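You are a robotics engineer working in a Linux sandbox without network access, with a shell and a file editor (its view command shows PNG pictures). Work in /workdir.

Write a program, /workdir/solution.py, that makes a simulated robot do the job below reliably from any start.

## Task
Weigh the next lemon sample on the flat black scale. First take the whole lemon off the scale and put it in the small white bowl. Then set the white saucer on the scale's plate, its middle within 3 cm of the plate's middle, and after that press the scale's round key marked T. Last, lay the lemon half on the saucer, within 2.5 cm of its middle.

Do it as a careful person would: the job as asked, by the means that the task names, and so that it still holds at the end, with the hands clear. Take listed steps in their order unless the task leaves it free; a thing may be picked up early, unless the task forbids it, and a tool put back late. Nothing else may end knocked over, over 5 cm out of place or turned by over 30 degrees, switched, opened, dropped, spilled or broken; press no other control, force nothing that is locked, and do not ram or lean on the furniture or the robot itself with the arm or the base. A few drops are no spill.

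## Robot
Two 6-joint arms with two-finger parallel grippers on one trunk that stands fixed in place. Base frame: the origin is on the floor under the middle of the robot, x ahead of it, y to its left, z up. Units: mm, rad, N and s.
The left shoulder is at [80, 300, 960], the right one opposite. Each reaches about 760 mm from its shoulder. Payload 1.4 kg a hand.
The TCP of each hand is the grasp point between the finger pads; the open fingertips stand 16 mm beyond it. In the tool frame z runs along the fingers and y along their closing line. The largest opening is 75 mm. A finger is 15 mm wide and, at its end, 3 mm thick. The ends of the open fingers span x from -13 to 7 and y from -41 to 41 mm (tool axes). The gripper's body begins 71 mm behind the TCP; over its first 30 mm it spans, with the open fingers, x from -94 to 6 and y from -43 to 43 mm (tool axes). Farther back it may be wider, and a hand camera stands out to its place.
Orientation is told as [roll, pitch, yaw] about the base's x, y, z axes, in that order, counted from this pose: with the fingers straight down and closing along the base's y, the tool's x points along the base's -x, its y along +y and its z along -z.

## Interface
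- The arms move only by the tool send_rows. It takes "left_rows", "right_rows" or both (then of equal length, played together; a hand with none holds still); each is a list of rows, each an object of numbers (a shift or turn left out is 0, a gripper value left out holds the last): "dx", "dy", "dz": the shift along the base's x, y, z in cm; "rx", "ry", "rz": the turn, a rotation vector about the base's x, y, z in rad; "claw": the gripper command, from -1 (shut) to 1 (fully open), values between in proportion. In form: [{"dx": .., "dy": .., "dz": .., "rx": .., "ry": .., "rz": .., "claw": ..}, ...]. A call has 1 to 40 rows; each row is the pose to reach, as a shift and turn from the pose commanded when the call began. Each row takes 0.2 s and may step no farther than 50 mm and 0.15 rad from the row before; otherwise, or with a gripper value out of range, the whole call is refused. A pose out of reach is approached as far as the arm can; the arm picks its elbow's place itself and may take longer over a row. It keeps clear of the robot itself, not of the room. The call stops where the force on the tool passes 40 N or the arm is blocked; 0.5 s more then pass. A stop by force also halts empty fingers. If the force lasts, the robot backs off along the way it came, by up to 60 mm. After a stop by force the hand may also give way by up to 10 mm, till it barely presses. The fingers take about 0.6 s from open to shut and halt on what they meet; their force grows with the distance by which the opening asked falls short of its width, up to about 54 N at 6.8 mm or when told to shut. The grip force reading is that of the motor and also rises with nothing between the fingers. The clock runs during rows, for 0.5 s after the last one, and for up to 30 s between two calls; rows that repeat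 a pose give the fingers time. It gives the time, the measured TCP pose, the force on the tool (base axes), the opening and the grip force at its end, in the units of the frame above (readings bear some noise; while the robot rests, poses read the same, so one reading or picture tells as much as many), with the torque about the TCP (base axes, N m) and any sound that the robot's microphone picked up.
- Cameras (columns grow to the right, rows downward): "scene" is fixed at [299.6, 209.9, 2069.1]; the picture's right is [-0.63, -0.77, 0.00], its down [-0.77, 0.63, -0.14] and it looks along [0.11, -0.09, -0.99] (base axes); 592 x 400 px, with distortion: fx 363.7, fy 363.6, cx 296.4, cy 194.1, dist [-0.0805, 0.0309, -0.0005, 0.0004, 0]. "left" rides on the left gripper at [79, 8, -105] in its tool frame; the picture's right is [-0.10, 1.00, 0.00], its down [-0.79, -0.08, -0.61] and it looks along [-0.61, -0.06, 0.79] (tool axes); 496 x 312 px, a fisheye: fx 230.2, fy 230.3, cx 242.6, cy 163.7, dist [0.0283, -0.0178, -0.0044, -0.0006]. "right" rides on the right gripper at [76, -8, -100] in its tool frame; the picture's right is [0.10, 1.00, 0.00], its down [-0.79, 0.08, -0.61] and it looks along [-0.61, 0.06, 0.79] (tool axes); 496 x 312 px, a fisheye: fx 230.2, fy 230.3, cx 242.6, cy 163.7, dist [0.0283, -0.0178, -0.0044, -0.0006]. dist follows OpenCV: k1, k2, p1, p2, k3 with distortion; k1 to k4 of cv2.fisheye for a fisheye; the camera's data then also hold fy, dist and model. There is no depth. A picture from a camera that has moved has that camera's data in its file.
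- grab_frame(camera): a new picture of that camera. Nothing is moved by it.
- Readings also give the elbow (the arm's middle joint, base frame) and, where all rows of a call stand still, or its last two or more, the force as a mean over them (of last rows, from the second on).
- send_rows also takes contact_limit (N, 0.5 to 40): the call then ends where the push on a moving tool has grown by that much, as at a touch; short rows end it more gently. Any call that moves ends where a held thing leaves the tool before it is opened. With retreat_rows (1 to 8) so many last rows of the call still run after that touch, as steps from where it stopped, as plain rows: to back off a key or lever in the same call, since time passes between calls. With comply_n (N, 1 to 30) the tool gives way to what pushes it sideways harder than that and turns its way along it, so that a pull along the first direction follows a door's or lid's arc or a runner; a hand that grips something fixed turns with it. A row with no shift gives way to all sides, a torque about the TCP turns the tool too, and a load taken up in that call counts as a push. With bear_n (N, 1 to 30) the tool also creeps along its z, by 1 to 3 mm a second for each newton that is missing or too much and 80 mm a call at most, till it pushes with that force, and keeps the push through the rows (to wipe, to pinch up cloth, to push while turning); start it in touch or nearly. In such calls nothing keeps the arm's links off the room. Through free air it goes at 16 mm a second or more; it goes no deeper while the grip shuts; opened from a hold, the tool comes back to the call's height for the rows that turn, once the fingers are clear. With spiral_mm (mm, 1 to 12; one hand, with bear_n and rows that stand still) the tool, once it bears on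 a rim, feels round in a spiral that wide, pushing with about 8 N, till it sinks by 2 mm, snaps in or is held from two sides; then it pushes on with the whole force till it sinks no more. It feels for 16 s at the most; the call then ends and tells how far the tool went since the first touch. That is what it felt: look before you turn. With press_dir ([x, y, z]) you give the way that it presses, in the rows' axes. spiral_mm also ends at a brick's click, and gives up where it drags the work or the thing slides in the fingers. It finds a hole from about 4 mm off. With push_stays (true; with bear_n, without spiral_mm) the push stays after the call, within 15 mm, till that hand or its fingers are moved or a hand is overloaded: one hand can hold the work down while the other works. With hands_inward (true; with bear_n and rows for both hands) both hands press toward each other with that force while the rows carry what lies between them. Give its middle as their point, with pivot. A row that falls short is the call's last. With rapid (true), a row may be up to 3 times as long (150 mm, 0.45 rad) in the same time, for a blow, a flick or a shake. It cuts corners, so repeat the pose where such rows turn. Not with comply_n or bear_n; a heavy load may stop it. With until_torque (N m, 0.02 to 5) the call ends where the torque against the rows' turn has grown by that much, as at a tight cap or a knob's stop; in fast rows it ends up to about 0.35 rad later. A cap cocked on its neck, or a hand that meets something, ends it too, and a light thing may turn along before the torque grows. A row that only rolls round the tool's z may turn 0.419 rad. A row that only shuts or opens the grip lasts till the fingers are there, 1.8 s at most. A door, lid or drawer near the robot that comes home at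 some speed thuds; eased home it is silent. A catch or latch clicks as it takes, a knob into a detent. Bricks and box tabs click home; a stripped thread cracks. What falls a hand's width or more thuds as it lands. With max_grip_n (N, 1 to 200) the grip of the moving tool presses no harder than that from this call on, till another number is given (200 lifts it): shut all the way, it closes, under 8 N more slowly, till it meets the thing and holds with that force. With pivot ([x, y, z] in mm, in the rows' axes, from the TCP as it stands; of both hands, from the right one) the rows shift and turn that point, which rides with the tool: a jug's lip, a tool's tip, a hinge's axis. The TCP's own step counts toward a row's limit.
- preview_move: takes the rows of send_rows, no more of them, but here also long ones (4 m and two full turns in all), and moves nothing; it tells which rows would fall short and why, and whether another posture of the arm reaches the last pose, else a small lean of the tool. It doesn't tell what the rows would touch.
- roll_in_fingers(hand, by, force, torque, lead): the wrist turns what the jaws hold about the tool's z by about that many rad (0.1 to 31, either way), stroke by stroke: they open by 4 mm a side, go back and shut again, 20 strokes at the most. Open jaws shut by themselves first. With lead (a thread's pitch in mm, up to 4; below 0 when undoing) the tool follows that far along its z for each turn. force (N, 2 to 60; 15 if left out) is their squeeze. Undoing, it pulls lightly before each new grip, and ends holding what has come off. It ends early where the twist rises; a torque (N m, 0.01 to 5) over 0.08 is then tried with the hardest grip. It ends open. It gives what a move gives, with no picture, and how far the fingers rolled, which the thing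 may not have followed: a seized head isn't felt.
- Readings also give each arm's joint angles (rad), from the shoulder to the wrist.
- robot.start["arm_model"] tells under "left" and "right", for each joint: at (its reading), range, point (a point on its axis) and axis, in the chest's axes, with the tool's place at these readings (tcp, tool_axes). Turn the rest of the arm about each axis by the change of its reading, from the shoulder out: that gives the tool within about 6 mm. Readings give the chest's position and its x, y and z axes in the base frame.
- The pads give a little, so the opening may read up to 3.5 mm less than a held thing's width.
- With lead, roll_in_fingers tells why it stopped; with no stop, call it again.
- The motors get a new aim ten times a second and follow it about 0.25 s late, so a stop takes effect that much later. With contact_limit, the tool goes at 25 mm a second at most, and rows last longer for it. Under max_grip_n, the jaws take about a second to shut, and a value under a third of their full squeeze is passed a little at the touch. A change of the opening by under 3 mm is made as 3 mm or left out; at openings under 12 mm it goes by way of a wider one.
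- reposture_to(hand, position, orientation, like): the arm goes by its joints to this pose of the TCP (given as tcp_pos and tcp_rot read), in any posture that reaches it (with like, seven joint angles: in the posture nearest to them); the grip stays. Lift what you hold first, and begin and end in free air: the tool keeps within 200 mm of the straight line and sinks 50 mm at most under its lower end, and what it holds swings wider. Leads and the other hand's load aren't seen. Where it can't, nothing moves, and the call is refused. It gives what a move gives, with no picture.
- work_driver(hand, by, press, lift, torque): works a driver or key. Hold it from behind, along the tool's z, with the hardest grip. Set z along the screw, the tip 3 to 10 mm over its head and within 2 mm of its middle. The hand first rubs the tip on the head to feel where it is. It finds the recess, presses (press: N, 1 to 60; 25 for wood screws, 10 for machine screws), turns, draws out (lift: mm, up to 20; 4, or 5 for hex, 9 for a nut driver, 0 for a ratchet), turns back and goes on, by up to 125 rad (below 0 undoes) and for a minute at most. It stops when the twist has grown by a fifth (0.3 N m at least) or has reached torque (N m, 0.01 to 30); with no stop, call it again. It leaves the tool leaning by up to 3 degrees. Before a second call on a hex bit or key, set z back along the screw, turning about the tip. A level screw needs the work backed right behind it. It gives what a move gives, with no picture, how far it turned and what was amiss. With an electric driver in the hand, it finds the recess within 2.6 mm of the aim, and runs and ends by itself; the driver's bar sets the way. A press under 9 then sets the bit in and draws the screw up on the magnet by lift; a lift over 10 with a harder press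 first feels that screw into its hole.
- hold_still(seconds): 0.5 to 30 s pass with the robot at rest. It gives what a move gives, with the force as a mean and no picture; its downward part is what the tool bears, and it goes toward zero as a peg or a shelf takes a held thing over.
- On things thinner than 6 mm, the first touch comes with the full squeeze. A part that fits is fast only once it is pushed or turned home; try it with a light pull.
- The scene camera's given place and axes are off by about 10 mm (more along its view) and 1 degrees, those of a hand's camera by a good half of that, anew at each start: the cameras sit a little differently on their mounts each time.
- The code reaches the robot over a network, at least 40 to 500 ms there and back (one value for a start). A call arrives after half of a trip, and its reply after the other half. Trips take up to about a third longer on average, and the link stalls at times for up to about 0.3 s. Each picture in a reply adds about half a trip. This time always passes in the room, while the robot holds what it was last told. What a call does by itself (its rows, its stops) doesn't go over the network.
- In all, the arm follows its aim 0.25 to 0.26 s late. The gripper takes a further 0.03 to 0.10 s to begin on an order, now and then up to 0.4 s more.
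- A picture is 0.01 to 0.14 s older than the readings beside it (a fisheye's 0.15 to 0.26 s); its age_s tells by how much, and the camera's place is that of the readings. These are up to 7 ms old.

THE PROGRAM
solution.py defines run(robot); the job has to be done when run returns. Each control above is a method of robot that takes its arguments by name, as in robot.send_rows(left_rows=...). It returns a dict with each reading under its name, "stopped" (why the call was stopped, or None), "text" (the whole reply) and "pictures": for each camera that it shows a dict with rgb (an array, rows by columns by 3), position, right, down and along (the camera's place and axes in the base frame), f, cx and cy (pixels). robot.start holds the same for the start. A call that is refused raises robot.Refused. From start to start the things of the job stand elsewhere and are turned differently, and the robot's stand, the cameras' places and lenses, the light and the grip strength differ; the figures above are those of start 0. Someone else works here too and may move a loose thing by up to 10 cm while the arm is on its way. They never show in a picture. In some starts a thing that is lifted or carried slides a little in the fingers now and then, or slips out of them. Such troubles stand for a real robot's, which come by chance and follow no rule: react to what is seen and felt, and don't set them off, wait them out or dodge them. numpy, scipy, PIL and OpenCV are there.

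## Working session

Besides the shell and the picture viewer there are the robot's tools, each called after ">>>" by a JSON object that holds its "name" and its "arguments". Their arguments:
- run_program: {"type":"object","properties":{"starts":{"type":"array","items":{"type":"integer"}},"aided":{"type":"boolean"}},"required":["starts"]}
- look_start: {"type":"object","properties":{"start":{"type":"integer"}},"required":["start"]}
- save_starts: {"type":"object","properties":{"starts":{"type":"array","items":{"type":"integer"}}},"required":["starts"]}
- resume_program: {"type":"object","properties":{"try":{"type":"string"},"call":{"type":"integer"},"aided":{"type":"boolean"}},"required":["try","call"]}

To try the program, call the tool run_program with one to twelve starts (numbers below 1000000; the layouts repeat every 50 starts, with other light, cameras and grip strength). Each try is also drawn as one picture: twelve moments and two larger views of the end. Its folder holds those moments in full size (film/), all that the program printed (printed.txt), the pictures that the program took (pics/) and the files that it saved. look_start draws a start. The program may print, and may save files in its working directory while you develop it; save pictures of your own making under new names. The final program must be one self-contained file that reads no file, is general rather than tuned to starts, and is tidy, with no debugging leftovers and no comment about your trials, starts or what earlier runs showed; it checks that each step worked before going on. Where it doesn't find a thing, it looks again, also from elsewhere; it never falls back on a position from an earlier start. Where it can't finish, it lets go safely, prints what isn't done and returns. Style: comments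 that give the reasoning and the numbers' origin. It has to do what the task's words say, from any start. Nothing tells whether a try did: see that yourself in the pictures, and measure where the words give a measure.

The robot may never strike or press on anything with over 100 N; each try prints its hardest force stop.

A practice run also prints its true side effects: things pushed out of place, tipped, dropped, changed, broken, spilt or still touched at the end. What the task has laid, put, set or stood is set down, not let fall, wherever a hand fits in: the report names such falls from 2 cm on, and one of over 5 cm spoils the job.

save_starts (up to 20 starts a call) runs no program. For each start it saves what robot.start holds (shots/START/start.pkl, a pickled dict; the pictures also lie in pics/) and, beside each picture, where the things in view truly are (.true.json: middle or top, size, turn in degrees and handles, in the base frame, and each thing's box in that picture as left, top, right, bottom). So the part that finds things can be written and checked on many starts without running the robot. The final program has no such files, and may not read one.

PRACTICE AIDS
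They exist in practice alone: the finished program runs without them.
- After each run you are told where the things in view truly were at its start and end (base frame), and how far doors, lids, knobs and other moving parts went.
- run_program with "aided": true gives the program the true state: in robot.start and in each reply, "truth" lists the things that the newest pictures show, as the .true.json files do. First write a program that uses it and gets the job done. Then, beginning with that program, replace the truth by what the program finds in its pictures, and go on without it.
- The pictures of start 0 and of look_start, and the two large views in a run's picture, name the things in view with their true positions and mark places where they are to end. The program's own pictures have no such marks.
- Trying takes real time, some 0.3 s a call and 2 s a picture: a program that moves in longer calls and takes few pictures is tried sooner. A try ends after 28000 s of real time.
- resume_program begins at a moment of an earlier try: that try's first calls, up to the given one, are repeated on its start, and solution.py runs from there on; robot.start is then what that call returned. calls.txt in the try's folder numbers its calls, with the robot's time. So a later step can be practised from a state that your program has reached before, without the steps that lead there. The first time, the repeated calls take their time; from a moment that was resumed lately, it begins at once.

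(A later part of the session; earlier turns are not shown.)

```bash
cd /workdir && ls && wc -l src/*.py && cat dev/build.sh && cat src/p1_geometry.py src/p2_vision.py
```

```text
dev
pics
replay
runs
shots
solution.py
src
src_bak_013
src_bak_015
src_bak_020
start0
v
  264 src/p1_geometry.py
  185 src/p2_vision.py
  410 src/p3_world.py
  276 src/p4_planner.py
   79 src/p5_arms.py
  331 src/p6_job.py
 1545 total
#!/bin/bash
cd /workdir
python3 - "$@" <<'P'
import glob,sys
s='\n\n'.join(open(p).read() for p in sorted(glob.glob('src/p*.py')))
if len(sys.argv)>1 and sys.argv[1]=='dev':
    s+=open('dev/debug.py').read()
    for a in sys.argv[2:]: s+='\n'+a+'\n'
open('solution.py','w').write(s); compile(s,'solution.py','exec')
P
"""Weigh a lemon half: whole lemon into the bowl, saucer onto the scale, tare, half onto the saucer.

The cameras and the arms' readings are all off by more than a grasp allows, so the program fits
the things' outlines in every picture and feeds the fits into one Kalman filter. That filter holds
where the things are and how each arm and the scene camera err. Grasps are chosen by search over
hand orientations, since the things stand near the end of the arms' reach. The job is a loop that
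looks, then does the first step that does not hold yet; so a slip or a moved thing is simply redone.

Units are mm, rad and N. A pose is (position, 3x3 axes).
"""
from collections import namedtuple

import cv2
import numpy as np
from scipy.spatial.transform import Rotation

DEG = np.pi / 180
UP = np.array([0.0, 0.0, 1.0])
HANDS = ("left", "right")


class Setback(Exception):
    """A step went wrong in a way that a fresh look and another attempt may mend."""


def unit(v):
    return v / np.maximum(np.linalg.norm(v, axis=-1, keepdims=True), 1e-9)


def turn(rotvec):
    return Rotation.from_rotvec(rotvec).as_matrix()


def turn_of(axes):
    return Rotation.from_matrix(axes).as_rotvec()


def level(v):
    """The horizontal part of v."""
    return v * [1.0, 1.0, 0.0]


def slope(sine):
    return np.arcsin(np.clip(np.abs(sine), 0.0, 1.0))


def excess(value, limit):
    return np.maximum(value - limit, 0.0)


def grid(*axes):
    return np.stack(np.meshgrid(*axes, indexing="ij"), -1).reshape(-1, len(axes))


def apply(axes, vectors):
    return np.einsum("...ij,...j->...i", axes, vectors)


# ---------------------------------------------------------------------------------------------
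# Arm kinematics. Lengths and ranges are those of robot.start["arm_model"]. Joints, in order:
# yaw, shoulder, elbow, wrist pitch, wrist side swing, roll; the same signs serve for both arms.
# ---------------------------------------------------------------------------------------------
ARM_BASE = {"left": np.array([60.0, 300.0, 960.0]), "right": np.array([60.0, -300.0, 960.0])}
SHOULDER_OUT, UPPER_ARM, FOREARM, WRIST, TOOL_LENGTH, TOOL_OFFSET = 20.0, 264.0, 252.2, 73.9, 166.5, 43.7
ELBOW_STRAIGHT = 0.2402
JOINT_LOW = np.array([-2.58, -1.536, 0.035, -1.536, -1.536, -2.059])
JOINT_HIGH = np.array([2.58, 2.059, 3.054, 1.536, 1.536, 2.059])
FINGERS_DOWN = np.diag([-1.0, 1.0, -1.0])
OPEN = 75.0


def arm_chain(hand, joints):
    """The shoulder, elbow, wrist, the tool's root and the TCP, and the tool's axes."""
    yaw, shoulder, elbow, pitch, side, roll = np.moveaxis(np.asarray(joints)[..., None], -2, 0)
    out = np.concatenate([np.cos(yaw), np.sin(yaw), 0 * yaw], -1)

    def heading(angle):
        return np.sin(angle) * out + np.cos(angle) * UP

    total = shoulder + elbow + pitch
    z = np.cos(side) * heading(total) + np.sin(side) * np.cross(UP, out)
    unrolled = heading(total + np.pi / 2)
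    x = np.cos(roll) * unrolled + np.sin(roll) * np.cross(z, unrolled)
    links = [ARM_BASE[hand] + SHOULDER_OUT * out, UPPER_ARM * heading(shoulder),
             FOREARM * heading(shoulder + elbow - ELBOW_STRAIGHT), WRIST * heading(total),
             TOOL_LENGTH * z + TOOL_OFFSET * x]
    return np.cumsum(links, axis=0), np.stack([x, np.cross(z, x), z], -1)


def forward(hand, joints):
    points, axes = arm_chain(hand, joints)
    return points[-1], axes


def wrist_place(hand, position, axes):
    """For a pose: the arm's yaw, the tilt of its wrist link, and how far out and up from the shoulder the wrist is."""
    x, z = axes[..., 0], axes[..., 2]
    root = position - TOOL_LENGTH * z - TOOL_OFFSET * x - ARM_BASE[hand]
    yaw = np.arctan2(root[..., 1], root[..., 0])
    total = np.arctan2(z[..., 0] * np.cos(yaw) + z[..., 1] * np.sin(yaw), z[..., 2]) % (2 * np.pi)
    out = np.hypot(root[..., 0], root[..., 1]) - SHOULDER_OUT - WRIST * np.sin(total)
    return yaw, total, out, root[..., 2] - WRIST * np.cos(total)


def stretch(hand, position, axes):
    """The line from the shoulder to the wrist that a pose takes."""
    yaw, _, out, up = wrist_place(hand, position, axes)
    return np.stack([out * np.cos(yaw), out * np.sin(yaw), up], -1)


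def inverse(hand, position, axes):
    """Elbow-up joints for a pose; beyond reach the elbow comes out straight."""
    x, z = axes[..., 0], axes[..., 2]
    yaw, total, out, up = wrist_place(hand, position, axes)
    cos, sin = np.cos(yaw), np.sin(yaw)
    side = np.arcsin(np.clip(z[..., 1] * cos - z[..., 0] * sin, -1, 1))
    bend = np.arccos(np.clip((out**2 + up**2 - UPPER_ARM**2 - FOREARM**2) / (2 * UPPER_ARM * FOREARM), -1, 1))
    shoulder = np.arctan2(out, up) - np.arctan2(FOREARM * np.sin(bend), UPPER_ARM + FOREARM * np.cos(bend))
    elbow = bend + ELBOW_STRAIGHT
    unrolled = np.stack([np.cos(total) * cos, np.cos(total) * sin, -np.sin(total)], -1)
    roll = np.arctan2(np.sum(np.cross(unrolled, x) * z, -1), np.sum(unrolled * x, -1))
    return np.stack([yaw, shoulder, elbow, total - shoulder - elbow, side, roll], -1)


def leaning(azimuth, tilt, roll=0.0):
    """Tool axes with the fingers tilted from straight down toward an azimuth, then rolled."""
    angles = np.stack(np.broadcast_arrays(azimuth, -np.asarray(tilt), -np.asarray(roll)), -1)
    return Rotation.from_euler("ZYZ", angles).as_matrix() @ FINGERS_DOWN


def azimuth_from(hand, point):
    away = point - ARM_BASE[hand]
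    return np.arctan2(away[..., 1], away[..., 0])


def read_pose(reading, hand):
    axes = Rotation.from_euler("xyz", reading[hand + "_tcp_rot"]).as_matrix() @ FINGERS_DOWN
    return np.array(reading[hand + "_tcp_pos"], float), axes


# The gripper as balls (x, y, z, radius) in the tool frame, from the stated spans and from side
# views of it. A finger's y counts from its inner face. The last three are the camera and its stick.
FINGER_BALLS = np.array([(5, 1.5, 14, 1.5), (-5, 1.5, 13, 1.5), (-12, 2, 6, 2), (6, 2, 3, 2), (5, 3, -9, 3),
                         (-23, 3, -8, 3), (4, 5, -22, 5), (-35, 5, -24, 5), (2, 9, -38, 7), (-50, 8, -42, 7),
                         (2, 17, -57, 7), (-42, 17, -58, 7), (-88, 17, -58, 7)], float)
BODY_BALLS = np.array([(0, 37, -78, 8), (0, -37, -78, 8), (-88, 37, -78, 8), (-88, -37, -78, 8),
                       (-44, 0, -100, 33), (-44, 0, -140, 31), (-44, 0, -180, 33),
                       (30, 0, -123, 6), (60, 0, -120, 6), (88, 0, -115, 20)], float)
FINGERTIP = np.array([6.5, 0.0, 15.5])


def gripper_balls(opening):
    finger = FINGER_BALLS + [0, opening / 2, 0, 0]
    return np.vstack([finger, finger * [1, -1, 1, 1], BODY_BALLS])


# ---------------------------------------------------------------------------------------------
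# The things. Their sizes were measured in hand-camera pictures. The counter's top is put at a
# fixed height of the filter's frame; the robot's height against it is estimated.
# ---------------------------------------------------------------------------------------------
COUNTER = 920.0


def revolved(profile, count):
    """Points on the rings (radius, z) about the z axis."""
    angle = np.linspace(0, 2 * np.pi, count, endpoint=False)
    return np.vstack([np.c_[r * np.cos(angle), r * np.sin(angle), np.full(count, z)][:count if r else 1]
                      for r, z in profile])


# A way in which a thing can lie, in degrees: the tilt of its z axis, how much that varies, and how
# far off it may be let go for a planning cost of 1.
Rest = namedtuple("Rest", "tilt sway askew")
UPRIGHT = Rest(0, 0.7, 5)


class Shape:
    """A round thing: its hull, the lit part of that for outlines, and for distances a core line with a skin.

    A dish also has a floor, the height at which things rest in it, within a radius of its middle.
    """

    least_support = 0.62  # the share of its outline that has to show as edges; the rest may be in shade

    def __init__(self, colour, hull, core, skin, rests=(UPRIGHT,), lit_from=-np.inf, floor=None, hollow=0.0):
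        self.colour, self.skin, self.rests, self.floor, self.hollow = colour, skin, rests, floor, hollow
        self.mouth = revolved([(hull[-1][0] - 4, hull[-1][1])], 24)
        self.points = revolved(hull, 48)
        self.lit = self.points[self.points[:, 2] >= lit_from]
        self.core = np.array(core, float)
        self.radius = np.linalg.norm(self.points[:, :2], axis=1).max()
        self.balls = np.pad(revolved(core, 12), ((0, 0), (0, 1)), constant_values=skin)

    def distance(self, points):
        flat = np.stack([np.hypot(points[..., 0], points[..., 1]), points[..., 2]], -1)
        nearest = np.inf
        for a, b in zip(self.core, self.core[1:]):
            along = np.clip((flat - a) @ (b - a) / np.sum((b - a) ** 2), 0, 1)
            nearest = np.minimum(nearest, np.linalg.norm(flat - a - along[..., None] * (b - a), axis=-1))
        return nearest - self.skin


class ScaleShape:
    """Black on a black counter, the scale is known by its lit display, whose middle is its origin.

    x runs from the display toward the plate, y to the left, and the plate is at z = 0.
    """

    colour, radius, height, rests = "white", 85.0, 18.0, (UPRIGHT._replace(sway=0.1),)
    least_support = 0.85  # the display is never in shade, and a lamp's glare has edges of its own
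    points = lit = grid([-12.3, 12.3], [-30.3, 30.3], [0.0])
    plate = np.array([104.0, 0.0, 0.0])
    key = np.array([0.0, -55.0, 3.0])
    middle, half_size = np.array([86.0, 0.0]), np.array([110.0, 85.0])

    def beside(self, points):
        return (np.abs(points[..., :2] - self.middle) - self.half_size).max(-1)

    def distance(self, points):
        beside, above = self.beside(points), points[..., 2]
        body = np.hypot(excess(beside, 0), excess(above, 0)) + np.minimum(np.maximum(beside, above), 0)
        return np.minimum(body, np.linalg.norm(points - self.key + 7 * UP, axis=-1) - 11)


# A fruit's origin is its middle and z runs to its tip; a dish's origin is under the middle of its foot.
LEMON_RINGS = [(r, z * end) for r, z in [(28.8, 6), (26.9, 17), (21.4, 28), (11.8, 36), (5.5, 40)] for end in (-1, 1)]
HALF_RINGS = [(28.1, -18.5), (27.7, -10.5), (25.6, -3), (21.5, 4.8), (14.6, 11.5), (7.8, 16.5), (3, 18.5)]
HALF_PITH = 3.8  # the width of the white ring round its pulp
HALF_GRIP = -6.5  # along z: below its centre of mass, where its wall is still steep
SCALE = ScaleShape()
SHAPES = {
    "lemon": Shape("yellow", LEMON_RINGS, [(0, -14), (0, 14)], 29, rests=[Rest(90, 4, 15)]),
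    # The half lies on its cut face or, after a tumble, on its rind, with its centre of mass lowest.
    "half": Shape("yellow", HALF_RINGS, [(0, 7.5), (12, 0.5), (17, -6.5), (0, -6.5)], 12,
                  rests=[Rest(0, 0.7, 7), Rest(135, 5, 20)]),
    "bowl": Shape("white", [(19, 0), (31.2, 6), (40.5, 13), (44.6, 22), (47, 32), (49.8, 41), (49, 43)],
                  [(0, 4), (17, 4), (29, 8), (38, 15), (42, 24), (47, 41)], 3, floor=5.0, hollow=35.0),
    # The saucer's underside is as dark as the counter, so its outline is that of its rim.
    "saucer": Shape("white", [(33, 0), (71.2, 16), (75, 18), (74, 20)], [(0, 4), (33, 4), (72, 17)], 3,
                    lit_from=17, floor=6.5, hollow=65.0),
    "scale": SCALE,
}


def lying(rest, yaw):
    return turn(yaw * UP) @ turn([0, rest.tilt * DEG, 0])


def tilt_of(axis):
    return np.arccos(np.clip(axis[..., 2], -1, 1))


def nearest_rest(name, axes):
    return min(SHAPES[name].rests, key=lambda rest: abs(rest.tilt * DEG - tilt_of(axes[:, 2])))


def depth_below_origin(name, axis_up):
    """How far a thing's lowest point lies under its origin, given the upward part of its z axis."""
    points = SHAPES[name].points[::12]
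    axis_up = np.asarray(axis_up)[..., None]
    radii = np.hypot(points[:, 0], points[:, 1])
    return (radii * np.sqrt(excess(1, axis_up**2)) - points[:, 2] * axis_up).max(-1)


# ---------------------------------------------------------------------------------------------
# Fitting outlines in one picture. All of this works in the camera's frame.
# ---------------------------------------------------------------------------------------------
OUTLINE_POINTS = 56
# Ranges of the edge search in pixels, round by round: it narrows as the fit closes in.
SEARCH_RANGES = (5.0, 4.0, 3.0, 2.5, 2.0, 2.0)
# A step of this many grey levels over two pixels is an edge: several times the pictures' grain.
EDGE_STEP = 14.0

# change is the shift and turn from the expected pose, information its inverse covariance from
# the edges alone, seen the share of the outline in view, support the share of that which has an edge.
Fit = namedtuple("Fit", "change information seen support")


def sample(image, pixels):
    flat = pixels.reshape(-1, pixels.shape[-2], 2).astype(np.float32)
    parts = [cv2.remap(image, part, None, cv2.INTER_LINEAR)
             for part in np.array_split(flat, len(flat) // 30000 + 1)]  # remap takes under 2**15 rows
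    return np.concatenate(parts).reshape(pixels.shape[:-1] + image.shape[2:])


class View:
    """A picture with its lens, its colour channels and a mask of where it shows the room."""

    def __init__(self, camera, picture):
        self.camera, self.lens = camera, picture
        self.rgb = rgb = picture["rgb"].astype(np.float32)
        self.channel = {"yellow": (rgb[..., 0] + rgb[..., 1]) / 2 - rgb[..., 2],
                        "white": rgb.min(2), "dark": 255 - rgb.max(2)}
        self.gradient = {}
        for colour, image in self.channel.items():
            soft = cv2.GaussianBlur(image, (0, 0), 1.2)
            rise = np.dstack([cv2.Sobel(soft, -1, 1, 0), cv2.Sobel(soft, -1, 0, 1)]) / 8
            # Saturated, so that a faint edge counts nearly as much as a glaring one, but grain does not.
            self.gradient[colour] = rise / (np.linalg.norm(rise, axis=2, keepdims=True) + 6)
        rows, columns = np.indices(rgb.shape[:2])
        self.mask = np.zeros(rgb.shape[:2], np.float32)
        self.mask[3:-3, 3:-3] = 1
        if picture.get("model") == "fisheye":  # its image circle ends 62 degrees off the axis
            self.mask[np.hypot(columns - picture["cx"], rows - picture["cy"]) > 1.05 * picture["f"]] = 0

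    def project(self, points):
        lens, k = self.lens, self.lens["dist"]
        x, y, z = points[..., 0], points[..., 1], points[..., 2]
        if lens.get("model") == "fisheye":
            radius = np.hypot(x, y) + 1e-9
            angle = np.minimum(np.arctan2(radius, z), 1.4)  # the polynomial folds back farther out
            a2 = angle**2
            gain = angle * (1 + a2 * (k[0] + a2 * (k[1] + a2 * (k[2] + a2 * k[3])))) / radius
            u, v = x * gain, y * gain
        else:
            x, y = x / np.maximum(z, 1), y / np.maximum(z, 1)
            r2 = x * x + y * y
            gain = 1 + r2 * (k[0] + r2 * (k[1] + r2 * k[4]))
            u = x * gain + 2 * k[2] * x * y + k[3] * (r2 + 2 * x * x)
            v = y * gain + 2 * k[3] * x * y + k[2] * (r2 + 2 * y * y)
        return np.stack([lens["f"] * u + lens["cx"], lens["fy"] * v + lens["cy"]], -1)

    def blank(self, mask, points, border):
        """Blank the convex hull of points in mask."""
        points = points[unit(points)[:, 2] > 0.2]
        if len(points) >= 3:
            hull = cv2.convexHull(np.clip(self.project(points), -2000, 2000).round().astype(np.int32))
            cv2.fillConvexPoly(mask, hull, 0)
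            cv2.polylines(mask, [hull], True, 0, 2 * border)

    def has_colour(self, colour, pixels):
        red, green, blue = np.moveaxis(sample(self.rgb, pixels), -1, 0)
        if colour == "white":
            return blue > np.maximum(70, 0.55 * np.maximum(red, green))
        # Orange card and wood have less green than a lit lemon, and more blue than a shaded one.
        hue = np.where(green > 0.68 * red, blue < 0.5 * green, (green > 0.55 * red) & (blue < 0.2 * green))
        pulp = (green > 0.85 * red) & (blue < 0.66 * green)
        return (hue | pulp) & (green > 45) & (green < 1.2 * red)

    def normals(self, points, tangents):
        along = unit(self.project(points + 0.2 * tangents) - self.project(points))
        return along[:, ::-1] * [1, -1]


def hull_outline(body):
    """A function that gives points and tangents along the silhouette of the convex body at a pose."""
    def outline(position, axes):
        points = position + body @ axes.T
        ray = unit(points.mean(0))
        across = unit(np.cross([0.0, 1.0, 0.0], ray))
        flat = np.c_[points @ across, points @ np.cross(ray, across)] / np.maximum(points @ ray, 1)[:, None]
        loop = cv2.convexHull(flat.astype(np.float32), returnPoints=False)[:, 0]
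        loop = np.r_[loop, loop[0]]
        run = np.r_[0, np.cumsum(np.linalg.norm(np.diff(flat[loop], axis=0), axis=1) + 1e-9)]
        at = (np.arange(OUTLINE_POINTS) + 0.5) / OUTLINE_POINTS * run[-1]
        side = np.searchsorted(run, at) - 1
        start, step = points[loop[side]], points[loop[side + 1]] - points[loop[side]]
        return start + step * ((at - run[side]) / np.diff(run)[side])[:, None], unit(step)
    return outline


def colour_outline(name):
    """Like hull_outline, for what shows of a thing's colour."""
    whole = hull_outline(SHAPES[name].lit)

    def without_pith(position, axes):
        points, tangents = whole(position, axes)
        if axes[:, 2] @ unit(position) > 0.25:  # the cut face is turned to the camera by 15 degrees or more
            local = (points - position) @ axes
            points = points - HALF_PITH * (local[:, 2:] < HALF_RINGS[0][1] + 1) * unit(level(local)) @ axes.T
        return points, tangents
    return without_pith if name == "half" else whole


# The edges that a finger shows its own camera (tool frame, y from the inner face), triangulated
# from pictures at several openings: the outer edge up to the tip, the tip, and the inner edge.
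FINGER_EDGES = ([(8.4, 15.7, -36), (8.7, 9.3, -22), (7.7, 5.4, -8), (8.2, 3.4, 4), (8.1, 1.9, 11)],
                [(6.5, 2.1, 15.5), (6.5, 0.9, 15.5)],
                [(-6.3, 0.1, 14), (-12.8, 0, 7), (-27.2, 0.7, -10), (-36, 1.3, -20)])


def finger_outline(opening):
    """Like hull_outline, for both fingers; the origin is FINGERTIP, between the two tips."""
    points, tangents = [], []
    for side in (-1, 1):
        for edge in FINGER_EDGES:
            corners = (np.array(edge) + [0, opening / 2, 0]) * [1, side, 1] - FINGERTIP
            for a, b in zip(corners, corners[1:]):
                points += [a + (b - a) * t for t in (0.125, 0.375, 0.625, 0.875)]
                tangents += [-side * unit(b - a)] * 4
    return lambda position, axes: (position + points @ axes.T, tangents @ axes.T)


def coarse_shift(view, mask, colour, outline, pose, covariance):
    """The shift, within 3.5 sigma, that lays the outline on the most edges; and its score."""
    points, tangents = outline(*pose)
    normals = view.normals(points, tangents)
    middle = points.mean(0)
    ray, distance = unit(middle), np.linalg.norm(middle)
    size = np.linalg.norm(points - middle, axis=1).mean() / distance
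    # Pixels per mm: a shift along the ray moves the outline only by the change of its size.
    pixels = view.lens["f"] / distance * (np.eye(3) - (1 - size) * np.outer(ray, ray))
    variances, directions = np.linalg.eigh(pixels @ covariance[:3, :3] @ pixels)
    sigmas = np.sqrt(np.maximum(variances, 1e-6))
    reach = np.minimum(3.5 * sigmas, 75)
    pitch = max(1.5, np.cbrt(np.prod(2 * reach) / 40000))  # coarser for a thing right before the lens
    steps = grid(*[pitch * np.arange(-n, n + 1) for n in (reach / pitch).astype(int)])
    strain = np.sum((steps / sigmas) ** 2, 1)
    steps, strain = steps[strain < 3.5**2], strain[strain < 3.5**2]
    shifts = steps @ directions.T @ np.linalg.inv(pixels)
    at = view.project(points.astype(np.float32) + shifts[:, None].astype(np.float32))
    edge = np.maximum(-np.sum(sample(view.gradient[colour], at) * normals, -1), 0)
    # Clutter scores about 0.2 a point, so hidden points are left neutral at that.
    score = np.mean((edge - 0.2) * sample(mask, at), 1) - 0.004 * strain
    return shifts[score.argmax()], score.max()


def fit_outline(view, mask, colour, outline, pose, covariance):
    """Fit a pose to the picture's edges, held to the expected pose by its covariance."""
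    change = np.r_[coarse_shift(view, mask, colour, outline, pose, covariance)[0], 0, 0, 0]
    prior, image = np.linalg.inv(covariance), view.channel[colour]
    for reach in SEARCH_RANGES:
        position = pose[0] + change[:3]
        points, tangents = outline(position, turn(change[3:]) @ pose[1])
        pixels, normals = view.project(points), view.normals(points, tangents)
        offsets = np.arange(-reach, reach + 0.1, 0.25)
        line, across = pixels[:, None] + normals[:, None] * offsets[:, None], normals[:, None]
        drop = sample(image, line - across) - sample(image, line + across)
        top = np.maximum(drop - 0.85 * drop.max(1, keepdims=True), 0) + 1e-9
        miss = top @ offsets / top.sum(1)
        seen = sample(mask, pixels[None])[0] > 0.9
        found = seen & (drop.max(1) > EDGE_STEP) & (np.abs(miss) < reach - 0.4)
        rate = np.stack([np.sum((view.project(points + 0.1 * e) - pixels) * normals, 1) for e in np.eye(3)], 1) / 0.1
        jacobian = np.c_[rate, np.cross(points - position, rate)]
        # The shapes are good to about 0.5 mm and the edges to 0.3 px, but neighbouring points err
        # together, so each counts as three times worse.
        error = np.hypot(0.3, 0.5 * np.linalg.norm(rate, axis=1))
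        weight = found / (3 * error) ** 2 / (1 + (miss / np.maximum(error, reach - 1.5)) ** 2)
        information = jacobian.T @ (jacobian * weight[:, None])
        change = np.linalg.solve(information + prior, jacobian.T @ (weight * (miss + jacobian @ change)))
    close = found & (np.abs(miss) < 0.4 + 1.5 * error)
    return Fit(change, information, seen.mean(), close.sum() / max(seen.sum(), 1))


def convincing(fit, least_support):
    """Enough of the outline is in view, and enough of that lies on edges."""
    return fit.seen >= 0.3 and fit.support >= least_support and fit.seen * fit.support >= 0.27
```

```bash
cd /workdir && cat src/p3_world.py
```

```text
# ---------------------------------------------------------------------------------------------
# What is known of the room and of the robot's own errors
# ---------------------------------------------------------------------------------------------
# Spreads, from the stated errors. An arm errs by steady joint offsets, mostly at the wrist, which
# leave the TCP within some mm in the usual posture; what is left is play that changes as it moves.
SCENE_ERROR = np.array([8, 8, 15, 0.7 * DEG, 0.7 * DEG, 0.8 * DEG])
JOINT_ERROR = np.array([1, 1, 1, 3, 2.5, 3]) * DEG
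TCP_ERROR, HEIGHT_ERROR = 6.0, 12.0
PLAY = np.array([1.8, 1.8, 1.8, 0.45 * DEG, 0.45 * DEG, 0.45 * DEG])
MOUNT_ERROR = np.array([5, 5, 8, 0.4 * DEG, 0.4 * DEG, 0.4 * DEG])
USUAL_JOINTS = np.array([0.0, 0.3, 1.5, 1.2, 0.0, 0.0])
# Nothing farther than this from both arms' bases can be worked on.
WORK_RADIUS = 800.0
# Others move a thing by 100 mm at most; with a margin, that is where it is looked for.
MOVED_RADIUS = 150.0


def spread(sideways, height, tilt, yaw):
    return np.array([sideways, sideways, height, tilt * DEG, tilt * DEG, yaw * DEG])


def pose_change(pose, reference):
    return np.r_[pose[0] - reference[0], turn_of(pose[1] @ reference[1].T)]


def changed(pose, change):
    return pose[0] + change[:3], turn(change[3:]) @ pose[1]


def compose(frame, pose):
    return frame[0] + frame[1] @ pose[0], frame[1] @ pose[1]


def within(frame, pose):
    return (pose[0] - frame[0]) @ frame[1], frame[1].T @ pose[1]


def camera_of(picture):
    axes = Rotation.from_matrix(np.stack([picture["right"], picture["down"], picture["along"]], 1)).as_matrix()
    return np.array(picture["position"], float), axes


class World:
    """A Kalman filter over the things' poses and the errors of the scene camera and the arms."""

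    def __init__(self, start):
        sizes = {"scene": 6, **{hand: 9 for hand in HANDS}, **{hand + " play": 6 for hand in HANDS},
                 **{name: 6 for name in SHAPES}}
        ends = np.cumsum(list(sizes.values()))
        self.slot = {key: np.arange(end - size, end) for (key, size), end in zip(sizes.items(), ends)}
        self.state = np.zeros(ends[-1])
        self.scene = camera_of(start["pictures"]["scene"])
        self.mount = {hand: within(read_pose(start, hand), camera_of(start["pictures"][hand])) for hand in HANDS}
        self.anchor = {}  # thing -> the pose from which its state counts; in the tool frame while held
        self.holder = {}  # thing -> hand
        self.home = {}  # thing -> where it last stood on the bare counter
        self.reach = dict.fromkeys(HANDS, UPPER_ARM + FOREARM)
        self.joints, self.opening, self.squeeze = {}, {}, {}
        self.note(start)
        self.last_view = dict(self.joints)

        root = np.zeros((ends[-1], ends[-1] + 1))  # the last column: the robot's height, common to all
        root[np.ix_(self.slot["scene"], self.slot["scene"])] = np.diag(SCENE_ERROR)
        root[self.slot["scene"][:3], -1] = HEIGHT_ERROR * self.scene[1][2]
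        for hand in HANDS:
            offsets, shift, play = self.slot[hand][:6], self.slot[hand][6:], self.slot[hand + " play"]
            moved = forward(hand, USUAL_JOINTS + np.diag(JOINT_ERROR))[0] - forward(hand, USUAL_JOINTS)[0]
            root[offsets, offsets], root[shift, shift], root[play, play] = JOINT_ERROR, TCP_ERROR, PLAY
            root[np.ix_(shift, offsets)] = -moved.T
            root[shift[2], -1] = HEIGHT_ERROR
        self.covariance = root @ root.T

    def note(self, reading):
        for hand in HANDS:
            self.joints[hand] = inverse(hand, *read_pose(reading, hand))
            self.opening[hand], self.squeeze[hand] = reading[hand + "_finger_gap"], reading[hand + "_grasp_force"]

    # -- poses

    def tool(self, hand, joints=None):
        """The tool's true pose at the joints as the motors read them."""
        error, play = self.state[self.slot[hand]], self.state[self.slot[hand + " play"]]
        position, axes = forward(hand, (self.joints[hand] if joints is None else joints) + error[:6])
        return position + error[6:] + play[:3], turn(play[3:]) @ axes

    def joints_for(self, hand, position, axes):
        """The joint readings at which the tool truly has this pose."""
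        error, play = self.state[self.slot[hand]], self.state[self.slot[hand + " play"]]
        return inverse(hand, position - error[6:] - play[:3], turn(-play[3:]) @ axes) - error[:6]

    def reach_left(self, hand, position, axes):
        """How much farther the arm could stretch: neither the true arm nor the one that is read may come straight."""
        shift = self.state[self.slot[hand][6:]] + self.state[self.slot[hand + " play"][:3]]
        lengths = np.linalg.norm([stretch(hand, position, axes), stretch(hand, position - shift, axes)], axis=-1)
        return self.reach[hand] - lengths.max(0)

    def camera(self, camera):
        if camera in HANDS:
            return compose(self.tool(camera), self.mount[camera])
        error = self.state[self.slot["scene"]]
        return compose(self.scene, (error[:3], turn(error[3:])))

    def own_pose(self, name):
        return changed(self.anchor[name], self.state[self.slot[name]])

    def pose(self, name):
        own = self.own_pose(name)
        return compose(self.tool(self.holder[name]), own) if name in self.holder else own

    def place(self, name, local=(0.0, 0.0, 0.0)):
        position, axes = self.pose(name)
        return position + axes @ local

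    def local(self, name, points):
        position, axes = self.pose(name)
        return (points - position) @ axes

    def standing(self):
        return [name for name in self.anchor if name not in self.holder]

    def held_by(self, hand):
        return next((name for name, holder in self.holder.items() if holder == hand), None)

    def dish_under(self, name, point):
        """The dish in which a piece of fruit at this point lies, or over which it is held; else None."""
        dishes = [dish for dish in ("bowl", "saucer") if name in ("lemon", "half") and dish in self.standing()]
        return next((dish for dish in dishes if np.linalg.norm(level(point - self.place(dish))) < SHAPES[dish].hollow), None)

    def floor_under(self, name, point):
        """The height of what would carry that thing at this point, and how sure that height is."""
        dish = self.dish_under(name, point)
        if dish:
            return self.place(dish)[2] + SHAPES[dish].floor, 4.0
        if name == "scale":
            return COUNTER + SCALE.height, 0.3
        if "scale" not in self.anchor:
            return COUNTER + SCALE.height / 2, SCALE.height / 2
        beside = SCALE.beside(self.local("scale", point))
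        astride = -15 < beside < SHAPES[name].radius - 5
        return COUNTER + SCALE.height * (beside < 0), SCALE.height if astride else 0.5

    def resting(self, name, point, axes, sideways=0.0, yaw=0.0):
        """The pose into which a thing settles from this one, and its spread."""
        rest = nearest_rest(name, axes)
        heading = axes[:, 2 if rest.tilt else 0]
        floor, doubt = self.floor_under(name, point)
        depth = 0 if name == "scale" else depth_below_origin(name, np.cos(rest.tilt * DEG))
        pose = level(point) + (floor + depth) * UP, lying(rest, np.arctan2(heading[1], heading[0]))
        # Where the floor is unsure it is curved or stepped, and the thing may lean.
        return pose, spread(sideways, doubt, min(rest.sway * max(doubt / 1.3, 1), 12), yaw)

    # -- the filter

    def reset(self, name, pose, sigmas, holder=None):
        slot = self.slot[name]
        self.holder.pop(name, None)
        if holder:
            self.holder[name] = holder
        self.anchor[name], self.state[slot] = pose, 0
        self.covariance[slot], self.covariance[:, slot] = 0, 0
        self.loosen(name, sigmas)

    def loosen(self, key, sigmas):
        self.covariance[self.slot[key], self.slot[key]] += np.square(sigmas)

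    def take(self, name, hand, grip):
        """The closing fingers have drawn the thing to their middle, and turned it a little."""
        position, axes = grip
        if name == "saucer":  # its wall now lies along the fingers
            wall = turn(20 * DEG * unit(np.cross(axes[:, 2], [0, 0, 1]))) @ axes[:, 2]
            twist = turn(np.cross(wall, [0, np.sign(wall[1]), 0]))
            position, axes = twist @ position, twist @ axes
        else:
            position = position - [0, position[1] + (HALF_GRIP * axes[1, 2] if name == "half" else 0), 0]
        self.reset(name, (position, axes), np.r_[[3] * 3, [4 * DEG] * 3], hand)

    def set_down(self, name, doubt):
        """The thing has left the fingers and rests within about doubt of where it was."""
        self.reset(name, *self.resting(name, *self.pose(name), doubt, 8))

    def try_pose(self, view, name, pose, sigmas, least_support=0.0):
        """Put a thing at this pose if the view bears it out."""
        before = self.state.copy(), self.covariance.copy(), dict(self.anchor)
        self.reset(name, pose, sigmas, self.holder.get(name))
        if self.sight(view, name, least_support) == "seen":
            return True
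        self.state, self.covariance, self.anchor = before
        return False

    def expected(self, camera, name):
        """A thing's pose in a camera's frame, its rates by the state, and its covariance."""
        pose = within(self.camera(camera), self.pose(name))
        rates, state = np.zeros((6, len(self.state))), self.state
        for part in {camera, name, self.holder.get(name, name)}:
            for index in np.r_[self.slot[part], self.slot.get(part + " play", [])].astype(int):
                self.state = state.copy()
                self.state[index] += 1e-4
                rates[:, index] = pose_change(within(self.camera(camera), self.pose(name)), pose) / 1e-4
        self.state = state
        return pose, rates, rates @ self.covariance @ rates.T + np.diag(spread(0.3, 0.3, 0.1, 0.1) ** 2)

    def new_view(self, camera, picture):
        """Wrap a picture and mask the robot in it."""
        view = View(camera, picture)
        eye, axes = self.camera(camera)
        for hand in HANDS:
            position, tool = self.tool(hand)
            balls = gripper_balls(self.opening[hand])
            corners = balls[:, None, :3] + balls[:, None, 3:] * np.vstack([np.eye(3), -np.eye(3)])
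            fingers = len(FINGER_BALLS)
            parts = [corners[:7], corners[6:fingers], corners[fingers:fingers + 7], corners[fingers + 6:2 * fingers],
                     corners[np.r_[fingers - 3:fingers, 2 * fingers - 3:len(balls) - 3]]]
            parts = [position + part.reshape(-1, 3) @ tool.T for part in parts]
            if hand != camera:
                chain = arm_chain(hand, self.joints[hand])[0][:4, None] + grid(*[[-38, 38]] * 3)
                parts += [np.vstack(chain[i:i + 2]) for i in range(3)]
            for part in parts:
                view.blank(view.mask, (part - eye) @ axes, 3)
            # The play is drawn anew as the arm moves: it is mostly forgotten after 150 mm.
            step = pose_change(forward(hand, self.joints[hand]), forward(hand, self.last_view[hand]))
            kept = np.exp(-(np.linalg.norm(step[:3]) + 100 * np.linalg.norm(step[3:])) / 150)
            slot = self.slot[hand + " play"]
            self.state[slot] *= kept
            self.covariance[slot] *= kept
            self.covariance[:, slot] *= kept
            self.loosen(hand + " play", PLAY * np.sqrt(1.01 - kept**2))
            self.last_view[hand] = self.joints[hand]
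        return view

    def mask_for(self, view, name, pose):
        """The view's mask, less the things that are in front of a thing at this pose."""
        mask, camera = view.mask.copy(), self.camera(view.camera)
        distance = np.linalg.norm(pose[0] + pose[1] @ SHAPES[name].points.mean(0))
        dish = self.dish_under(name, compose(camera, pose)[0])
        for other in set(self.anchor) - {name, "scale"}:
            position, axes = within(camera, self.pose(other))
            points = position + SHAPES[other].points[::3] @ axes.T
            if other == dish:  # the fruit shows through its mouth and over it, but not through its near wall
                wall, mouth = np.ones_like(mask), np.ones_like(mask)
                view.blank(wall, points, 2)
                if position @ axes[:, 2] < -SHAPES[dish].mouth[0, 2]:  # the camera is above the rim
                    view.blank(mouth, position + SHAPES[dish].mouth @ axes.T, 1)
                mask *= np.maximum(wall, 1 - mouth)
            elif np.linalg.norm(points.mean(0)) < distance or self.dish_under(other, self.place(other)) == name:
                view.blank(mask, points, 2)
        return mask

    def sight(self, view, name, least_support=0.0):
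        """Update from a thing's outline near its expected place.

        Gives "seen", "hidden", "unclear" (its colour is there, but it is shaded or shifted) or "missing".
        """
        shape = SHAPES[name]
        pose, rates, covariance = self.expected(view.camera, name)
        if unit(pose[0])[2] < 0.4:
            return "hidden"
        mask, outline = self.mask_for(view, name, pose), colour_outline(name)
        in_view = sample(mask, view.project(outline(*pose)[0])[None]).mean()
        if in_view < 0.2:
            return "hidden"
        fit = fit_outline(view, mask, shape.colour, outline, pose, covariance)
        prior = np.linalg.inv(covariance)
        far_off = fit.change @ prior @ fit.change > 30  # chi-square of 6, 1 in 25000
        if far_off or not convincing(fit, max(least_support, shape.least_support)):
            if in_view < 0.55:
                return "hidden"
            return "unclear" if self.filled(view, mask, name, pose) > 0.5 else "missing"
        gain, target = self.covariance @ rates.T @ prior, changed(pose, fit.change)
        for _ in range(3):  # repeated, as the errors are large enough to be nonlinear
            self.state += gain @ pose_change(target, within(self.camera(view.camera), self.pose(name)))
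        self.covariance -= gain @ (covariance - np.linalg.inv(prior + fit.information)) @ gain.T
        self.covariance = (self.covariance + self.covariance.T) / 2
        self.note_homes()
        return "seen"

    def track(self, view, name):
        """Like sight, for a thing that may have been nudged or have slid in the fingers."""
        before = self.covariance.copy()
        # The wider the search, the likelier a chance fit; so more of the outline has to bear it out.
        for moved, least_support in ((1.3, 0.0), (5, 0.8), (10, 0.85)):
            self.loosen(name, moved * (spread(1, 1, 1.2, 1.2) if name in self.holder else spread(1, 0, 0, 0.4)))
            result = self.sight(view, name, least_support)
            if result == "seen":
                break
            self.covariance = before.copy()
        return result

    def track_held(self, view, name):
        """Fruit that has slid far also swings about the line between the pads, its far side downward."""
        if self.track(view, name) in ("seen", "hidden") or name == "saucer":
            return
        (position, axes), tool = self.own_pose(name), self.tool(self.holder[name])[1]
        down = -tool[2]
        pivot = np.array([0, np.sign(down[0]), 0])
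        for angle in (30, 60, 90, 120):
            swung = position + 10 * down, turn(angle * DEG * pivot) @ axes
            if self.try_pose(view, name, swung, np.r_[9, 3, 9, np.array([8, 10, 8]) * DEG], 0.85):
                return

    def note_homes(self):
        if "scale" in self.anchor:
            places = {name: self.place(name) for name in self.standing()}
            self.home.update({name: at for name, at in places.items() if SCALE.beside(self.local("scale", at)) > 0})

    def calibrate_mount(self, hand, picture):
        """Place a hand's camera by its own fingers; this needs something bright behind them."""
        view = View(hand, picture)
        tips = within(self.mount[hand], (FINGERTIP, np.eye(3)))
        fit = fit_outline(view, view.mask, "dark", finger_outline(self.opening[hand]), tips, np.diag(MOUNT_ERROR**2))
        if fit.support < 0.8:
            return False
        position, axes = changed(tips, fit.change)
        self.mount[hand] = FINGERTIP - position @ axes, axes.T
        return True

    # -- finding a thing whose place is not known

    def guesses(self, view, name, rest, area):
        """Rough poses in the camera's frame, wherever the thing's colour shows; best first, with covariances."""
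        shape, camera = SHAPES[name], self.camera(view.camera)
        spots = grid(np.arange(-100, 900, 6.0), np.arange(-1100, 1100, 6.0), [COUNTER + 20])
        keep = np.min([np.linalg.norm(spots - ARM_BASE[hand], axis=1) for hand in HANDS], 0) < WORK_RADIUS
        if area:
            keep &= np.linalg.norm(level(spots - area[0]), axis=1) < area[1]
        spots = spots[keep]
        pixels = view.project((spots - camera[0]) @ camera[1])[:, None]
        spots = spots[(view.has_colour(shape.colour, pixels) & (sample(view.mask, pixels) > 0.5))[:, 0]]
        # The display and the lemon look the same after half a turn, and an upright thing after any.
        cell, period, step = (24, 180, 12) if name == "scale" else (36, {0: 2, 90: 180}.get(rest.tilt, 360), 30)
        into, outline, found = np.kron(np.eye(2), camera[1].T), colour_outline(name), []
        for spot in np.unique(np.round(spots / cell), axis=0) * cell:
            for yaw in np.arange(0, period, step) * DEG:
                pose, sigmas = self.resting(name, spot, lying(rest, yaw), cell / 3.5, min(period, step) / 2)
                # A few mm more for the camera's own error, which shows in the thing's size.
                covariance = into @ np.diag(sigmas**2 + spread(0, 6, 0.7, 0) ** 2) @ into.T
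                position, axes = within(camera, pose)
                shift, score = coarse_shift(view, view.mask, shape.colour, outline, (position, axes), covariance)
                found.append((score, (position + shift, axes), covariance))
        return [guess[1:] for guess in sorted(found, key=lambda guess: -guess[0])]

    def search(self, view, name, area=None):
        """Look for a thing all over the counter, or within area = (point, radius)."""
        shape, best, found = SHAPES[name], 0.0, None
        # A tumbled thing has more freedom to fit by chance, so it has to fit clearly better.
        for rest, worth in zip(shape.rests, (1.0, 0.92)):
            for pose, covariance in self.guesses(view, name, rest, area)[:14] if worth > best else []:
                mask = self.mask_for(view, name, pose)
                fit = fit_outline(view, mask, shape.colour, colour_outline(name), pose, covariance)
                pose, score = changed(pose, fit.change), worth * fit.support * np.sqrt(fit.seen)
                if score > best and convincing(fit, max(0.75, shape.least_support)) and self.plausible(view, name, pose):
                    best, found = score, pose
        if found is None:
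            return False
        position, axes = compose(self.camera(view.camera), found)
        if name == "scale":
            contrast = self.key_contrast(view, (position, axes))
            if abs(contrast) < 30:  # grey levels; a T in plain view gives 40 to 200
                return False
            axes = turn(np.pi * UP * (contrast < 0)) @ axes
        return self.try_pose(view, name, *self.resting(name, position, axes, 15, 15 if nearest_rest(name, axes).tilt else 6))

    def find(self, view, name):
        """See a thing where it was, else near there; the lemon may also have rolled anywhere."""
        if name not in self.anchor:
            under_lemon = name == "scale" and "lemon" in self.anchor
            return self.search(view, name, (self.place("lemon"), 200) if under_lemon else None)
        floor = self.floor_under(name, self.place(name))
        result = self.track(view, name)
        if result == "seen" and not np.allclose(self.floor_under(name, self.place(name)), floor, atol=3):
            return self.try_pose(view, name, *self.resting(name, *self.pose(name), 8, 8))  # it is on something else
        if result == "missing" or result == "unclear" and name != "scale":  # an unclear display is in glare
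            near = self.place(name), MOVED_RADIUS
            return self.search(view, name, near) or name == "lemon" and self.search(view, name)
        return result == "seen"

    def plausible(self, view, name, pose):
        """The outline is filled with the thing's colour and is not that of a thing known already."""
        middle = compose(self.camera(view.camera), pose)[0]
        twins = [other for other in self.standing() if other != name and SHAPES[other].colour == SHAPES[name].colour
                 and np.linalg.norm(level(self.place(other) - middle)) < 40]
        return not twins and self.filled(view, self.mask_for(view, name, pose), name, pose) > 0.55

    def filled(self, view, mask, name, pose):
        """The share of a band inside the outline that has the thing's colour; a third may be in deep shade."""
        points = colour_outline(name)(*pose)[0]
        band = view.project(points.mean(0) + 0.7 * (points - points.mean(0)))[None]
        shown = sample(mask, band) > 0.5
        lit = shown & (sample(view.channel["dark"], band) < 180)
        return view.has_colour(SHAPES[name].colour, band)[shown].sum() / max(lit.sum(), shown.sum() * 2 / 3, 1)

    # -- reading the scale's face

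    def scale_patch(self, view, pose, xs, ys):
        """Brightness and visibility on a grid of the scale's face."""
        position, axes = within(self.camera(view.camera), pose)
        pixels = view.project(position + grid(xs, ys, [0.0]) @ axes.T).reshape(len(xs), len(ys), 2)
        return sample(view.channel["white"], pixels), sample(self.mask_for(view, "scale", (position, axes)), pixels)

    def key_contrast(self, view, pose):
        """Above zero if the white T is right of the display, as it must be, rather than left of it."""
        steps = np.arange(-10, 10.1, 2)
        right, left = (self.scale_patch(view, pose, steps, steps + y)[0] for y in (SCALE.key[1], -SCALE.key[1]))
        return (right.max() - np.median(right)) - (left.max() - np.median(left))

    def text_width(self, view):
        """How wide the writing on the display is, or None if the display is not in plain view."""
        across = np.arange(-26, 26.1, 1)
        brightness, shown = self.scale_patch(view, self.pose("scale"), np.arange(-8, 8.1, 1), across)
        ink = (brightness < 0.6 * np.percentile(brightness, 80)).sum(0) >= 2
        return np.ptp(across[ink]) if shown.min() > 0.5 and ink.any() else None
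```

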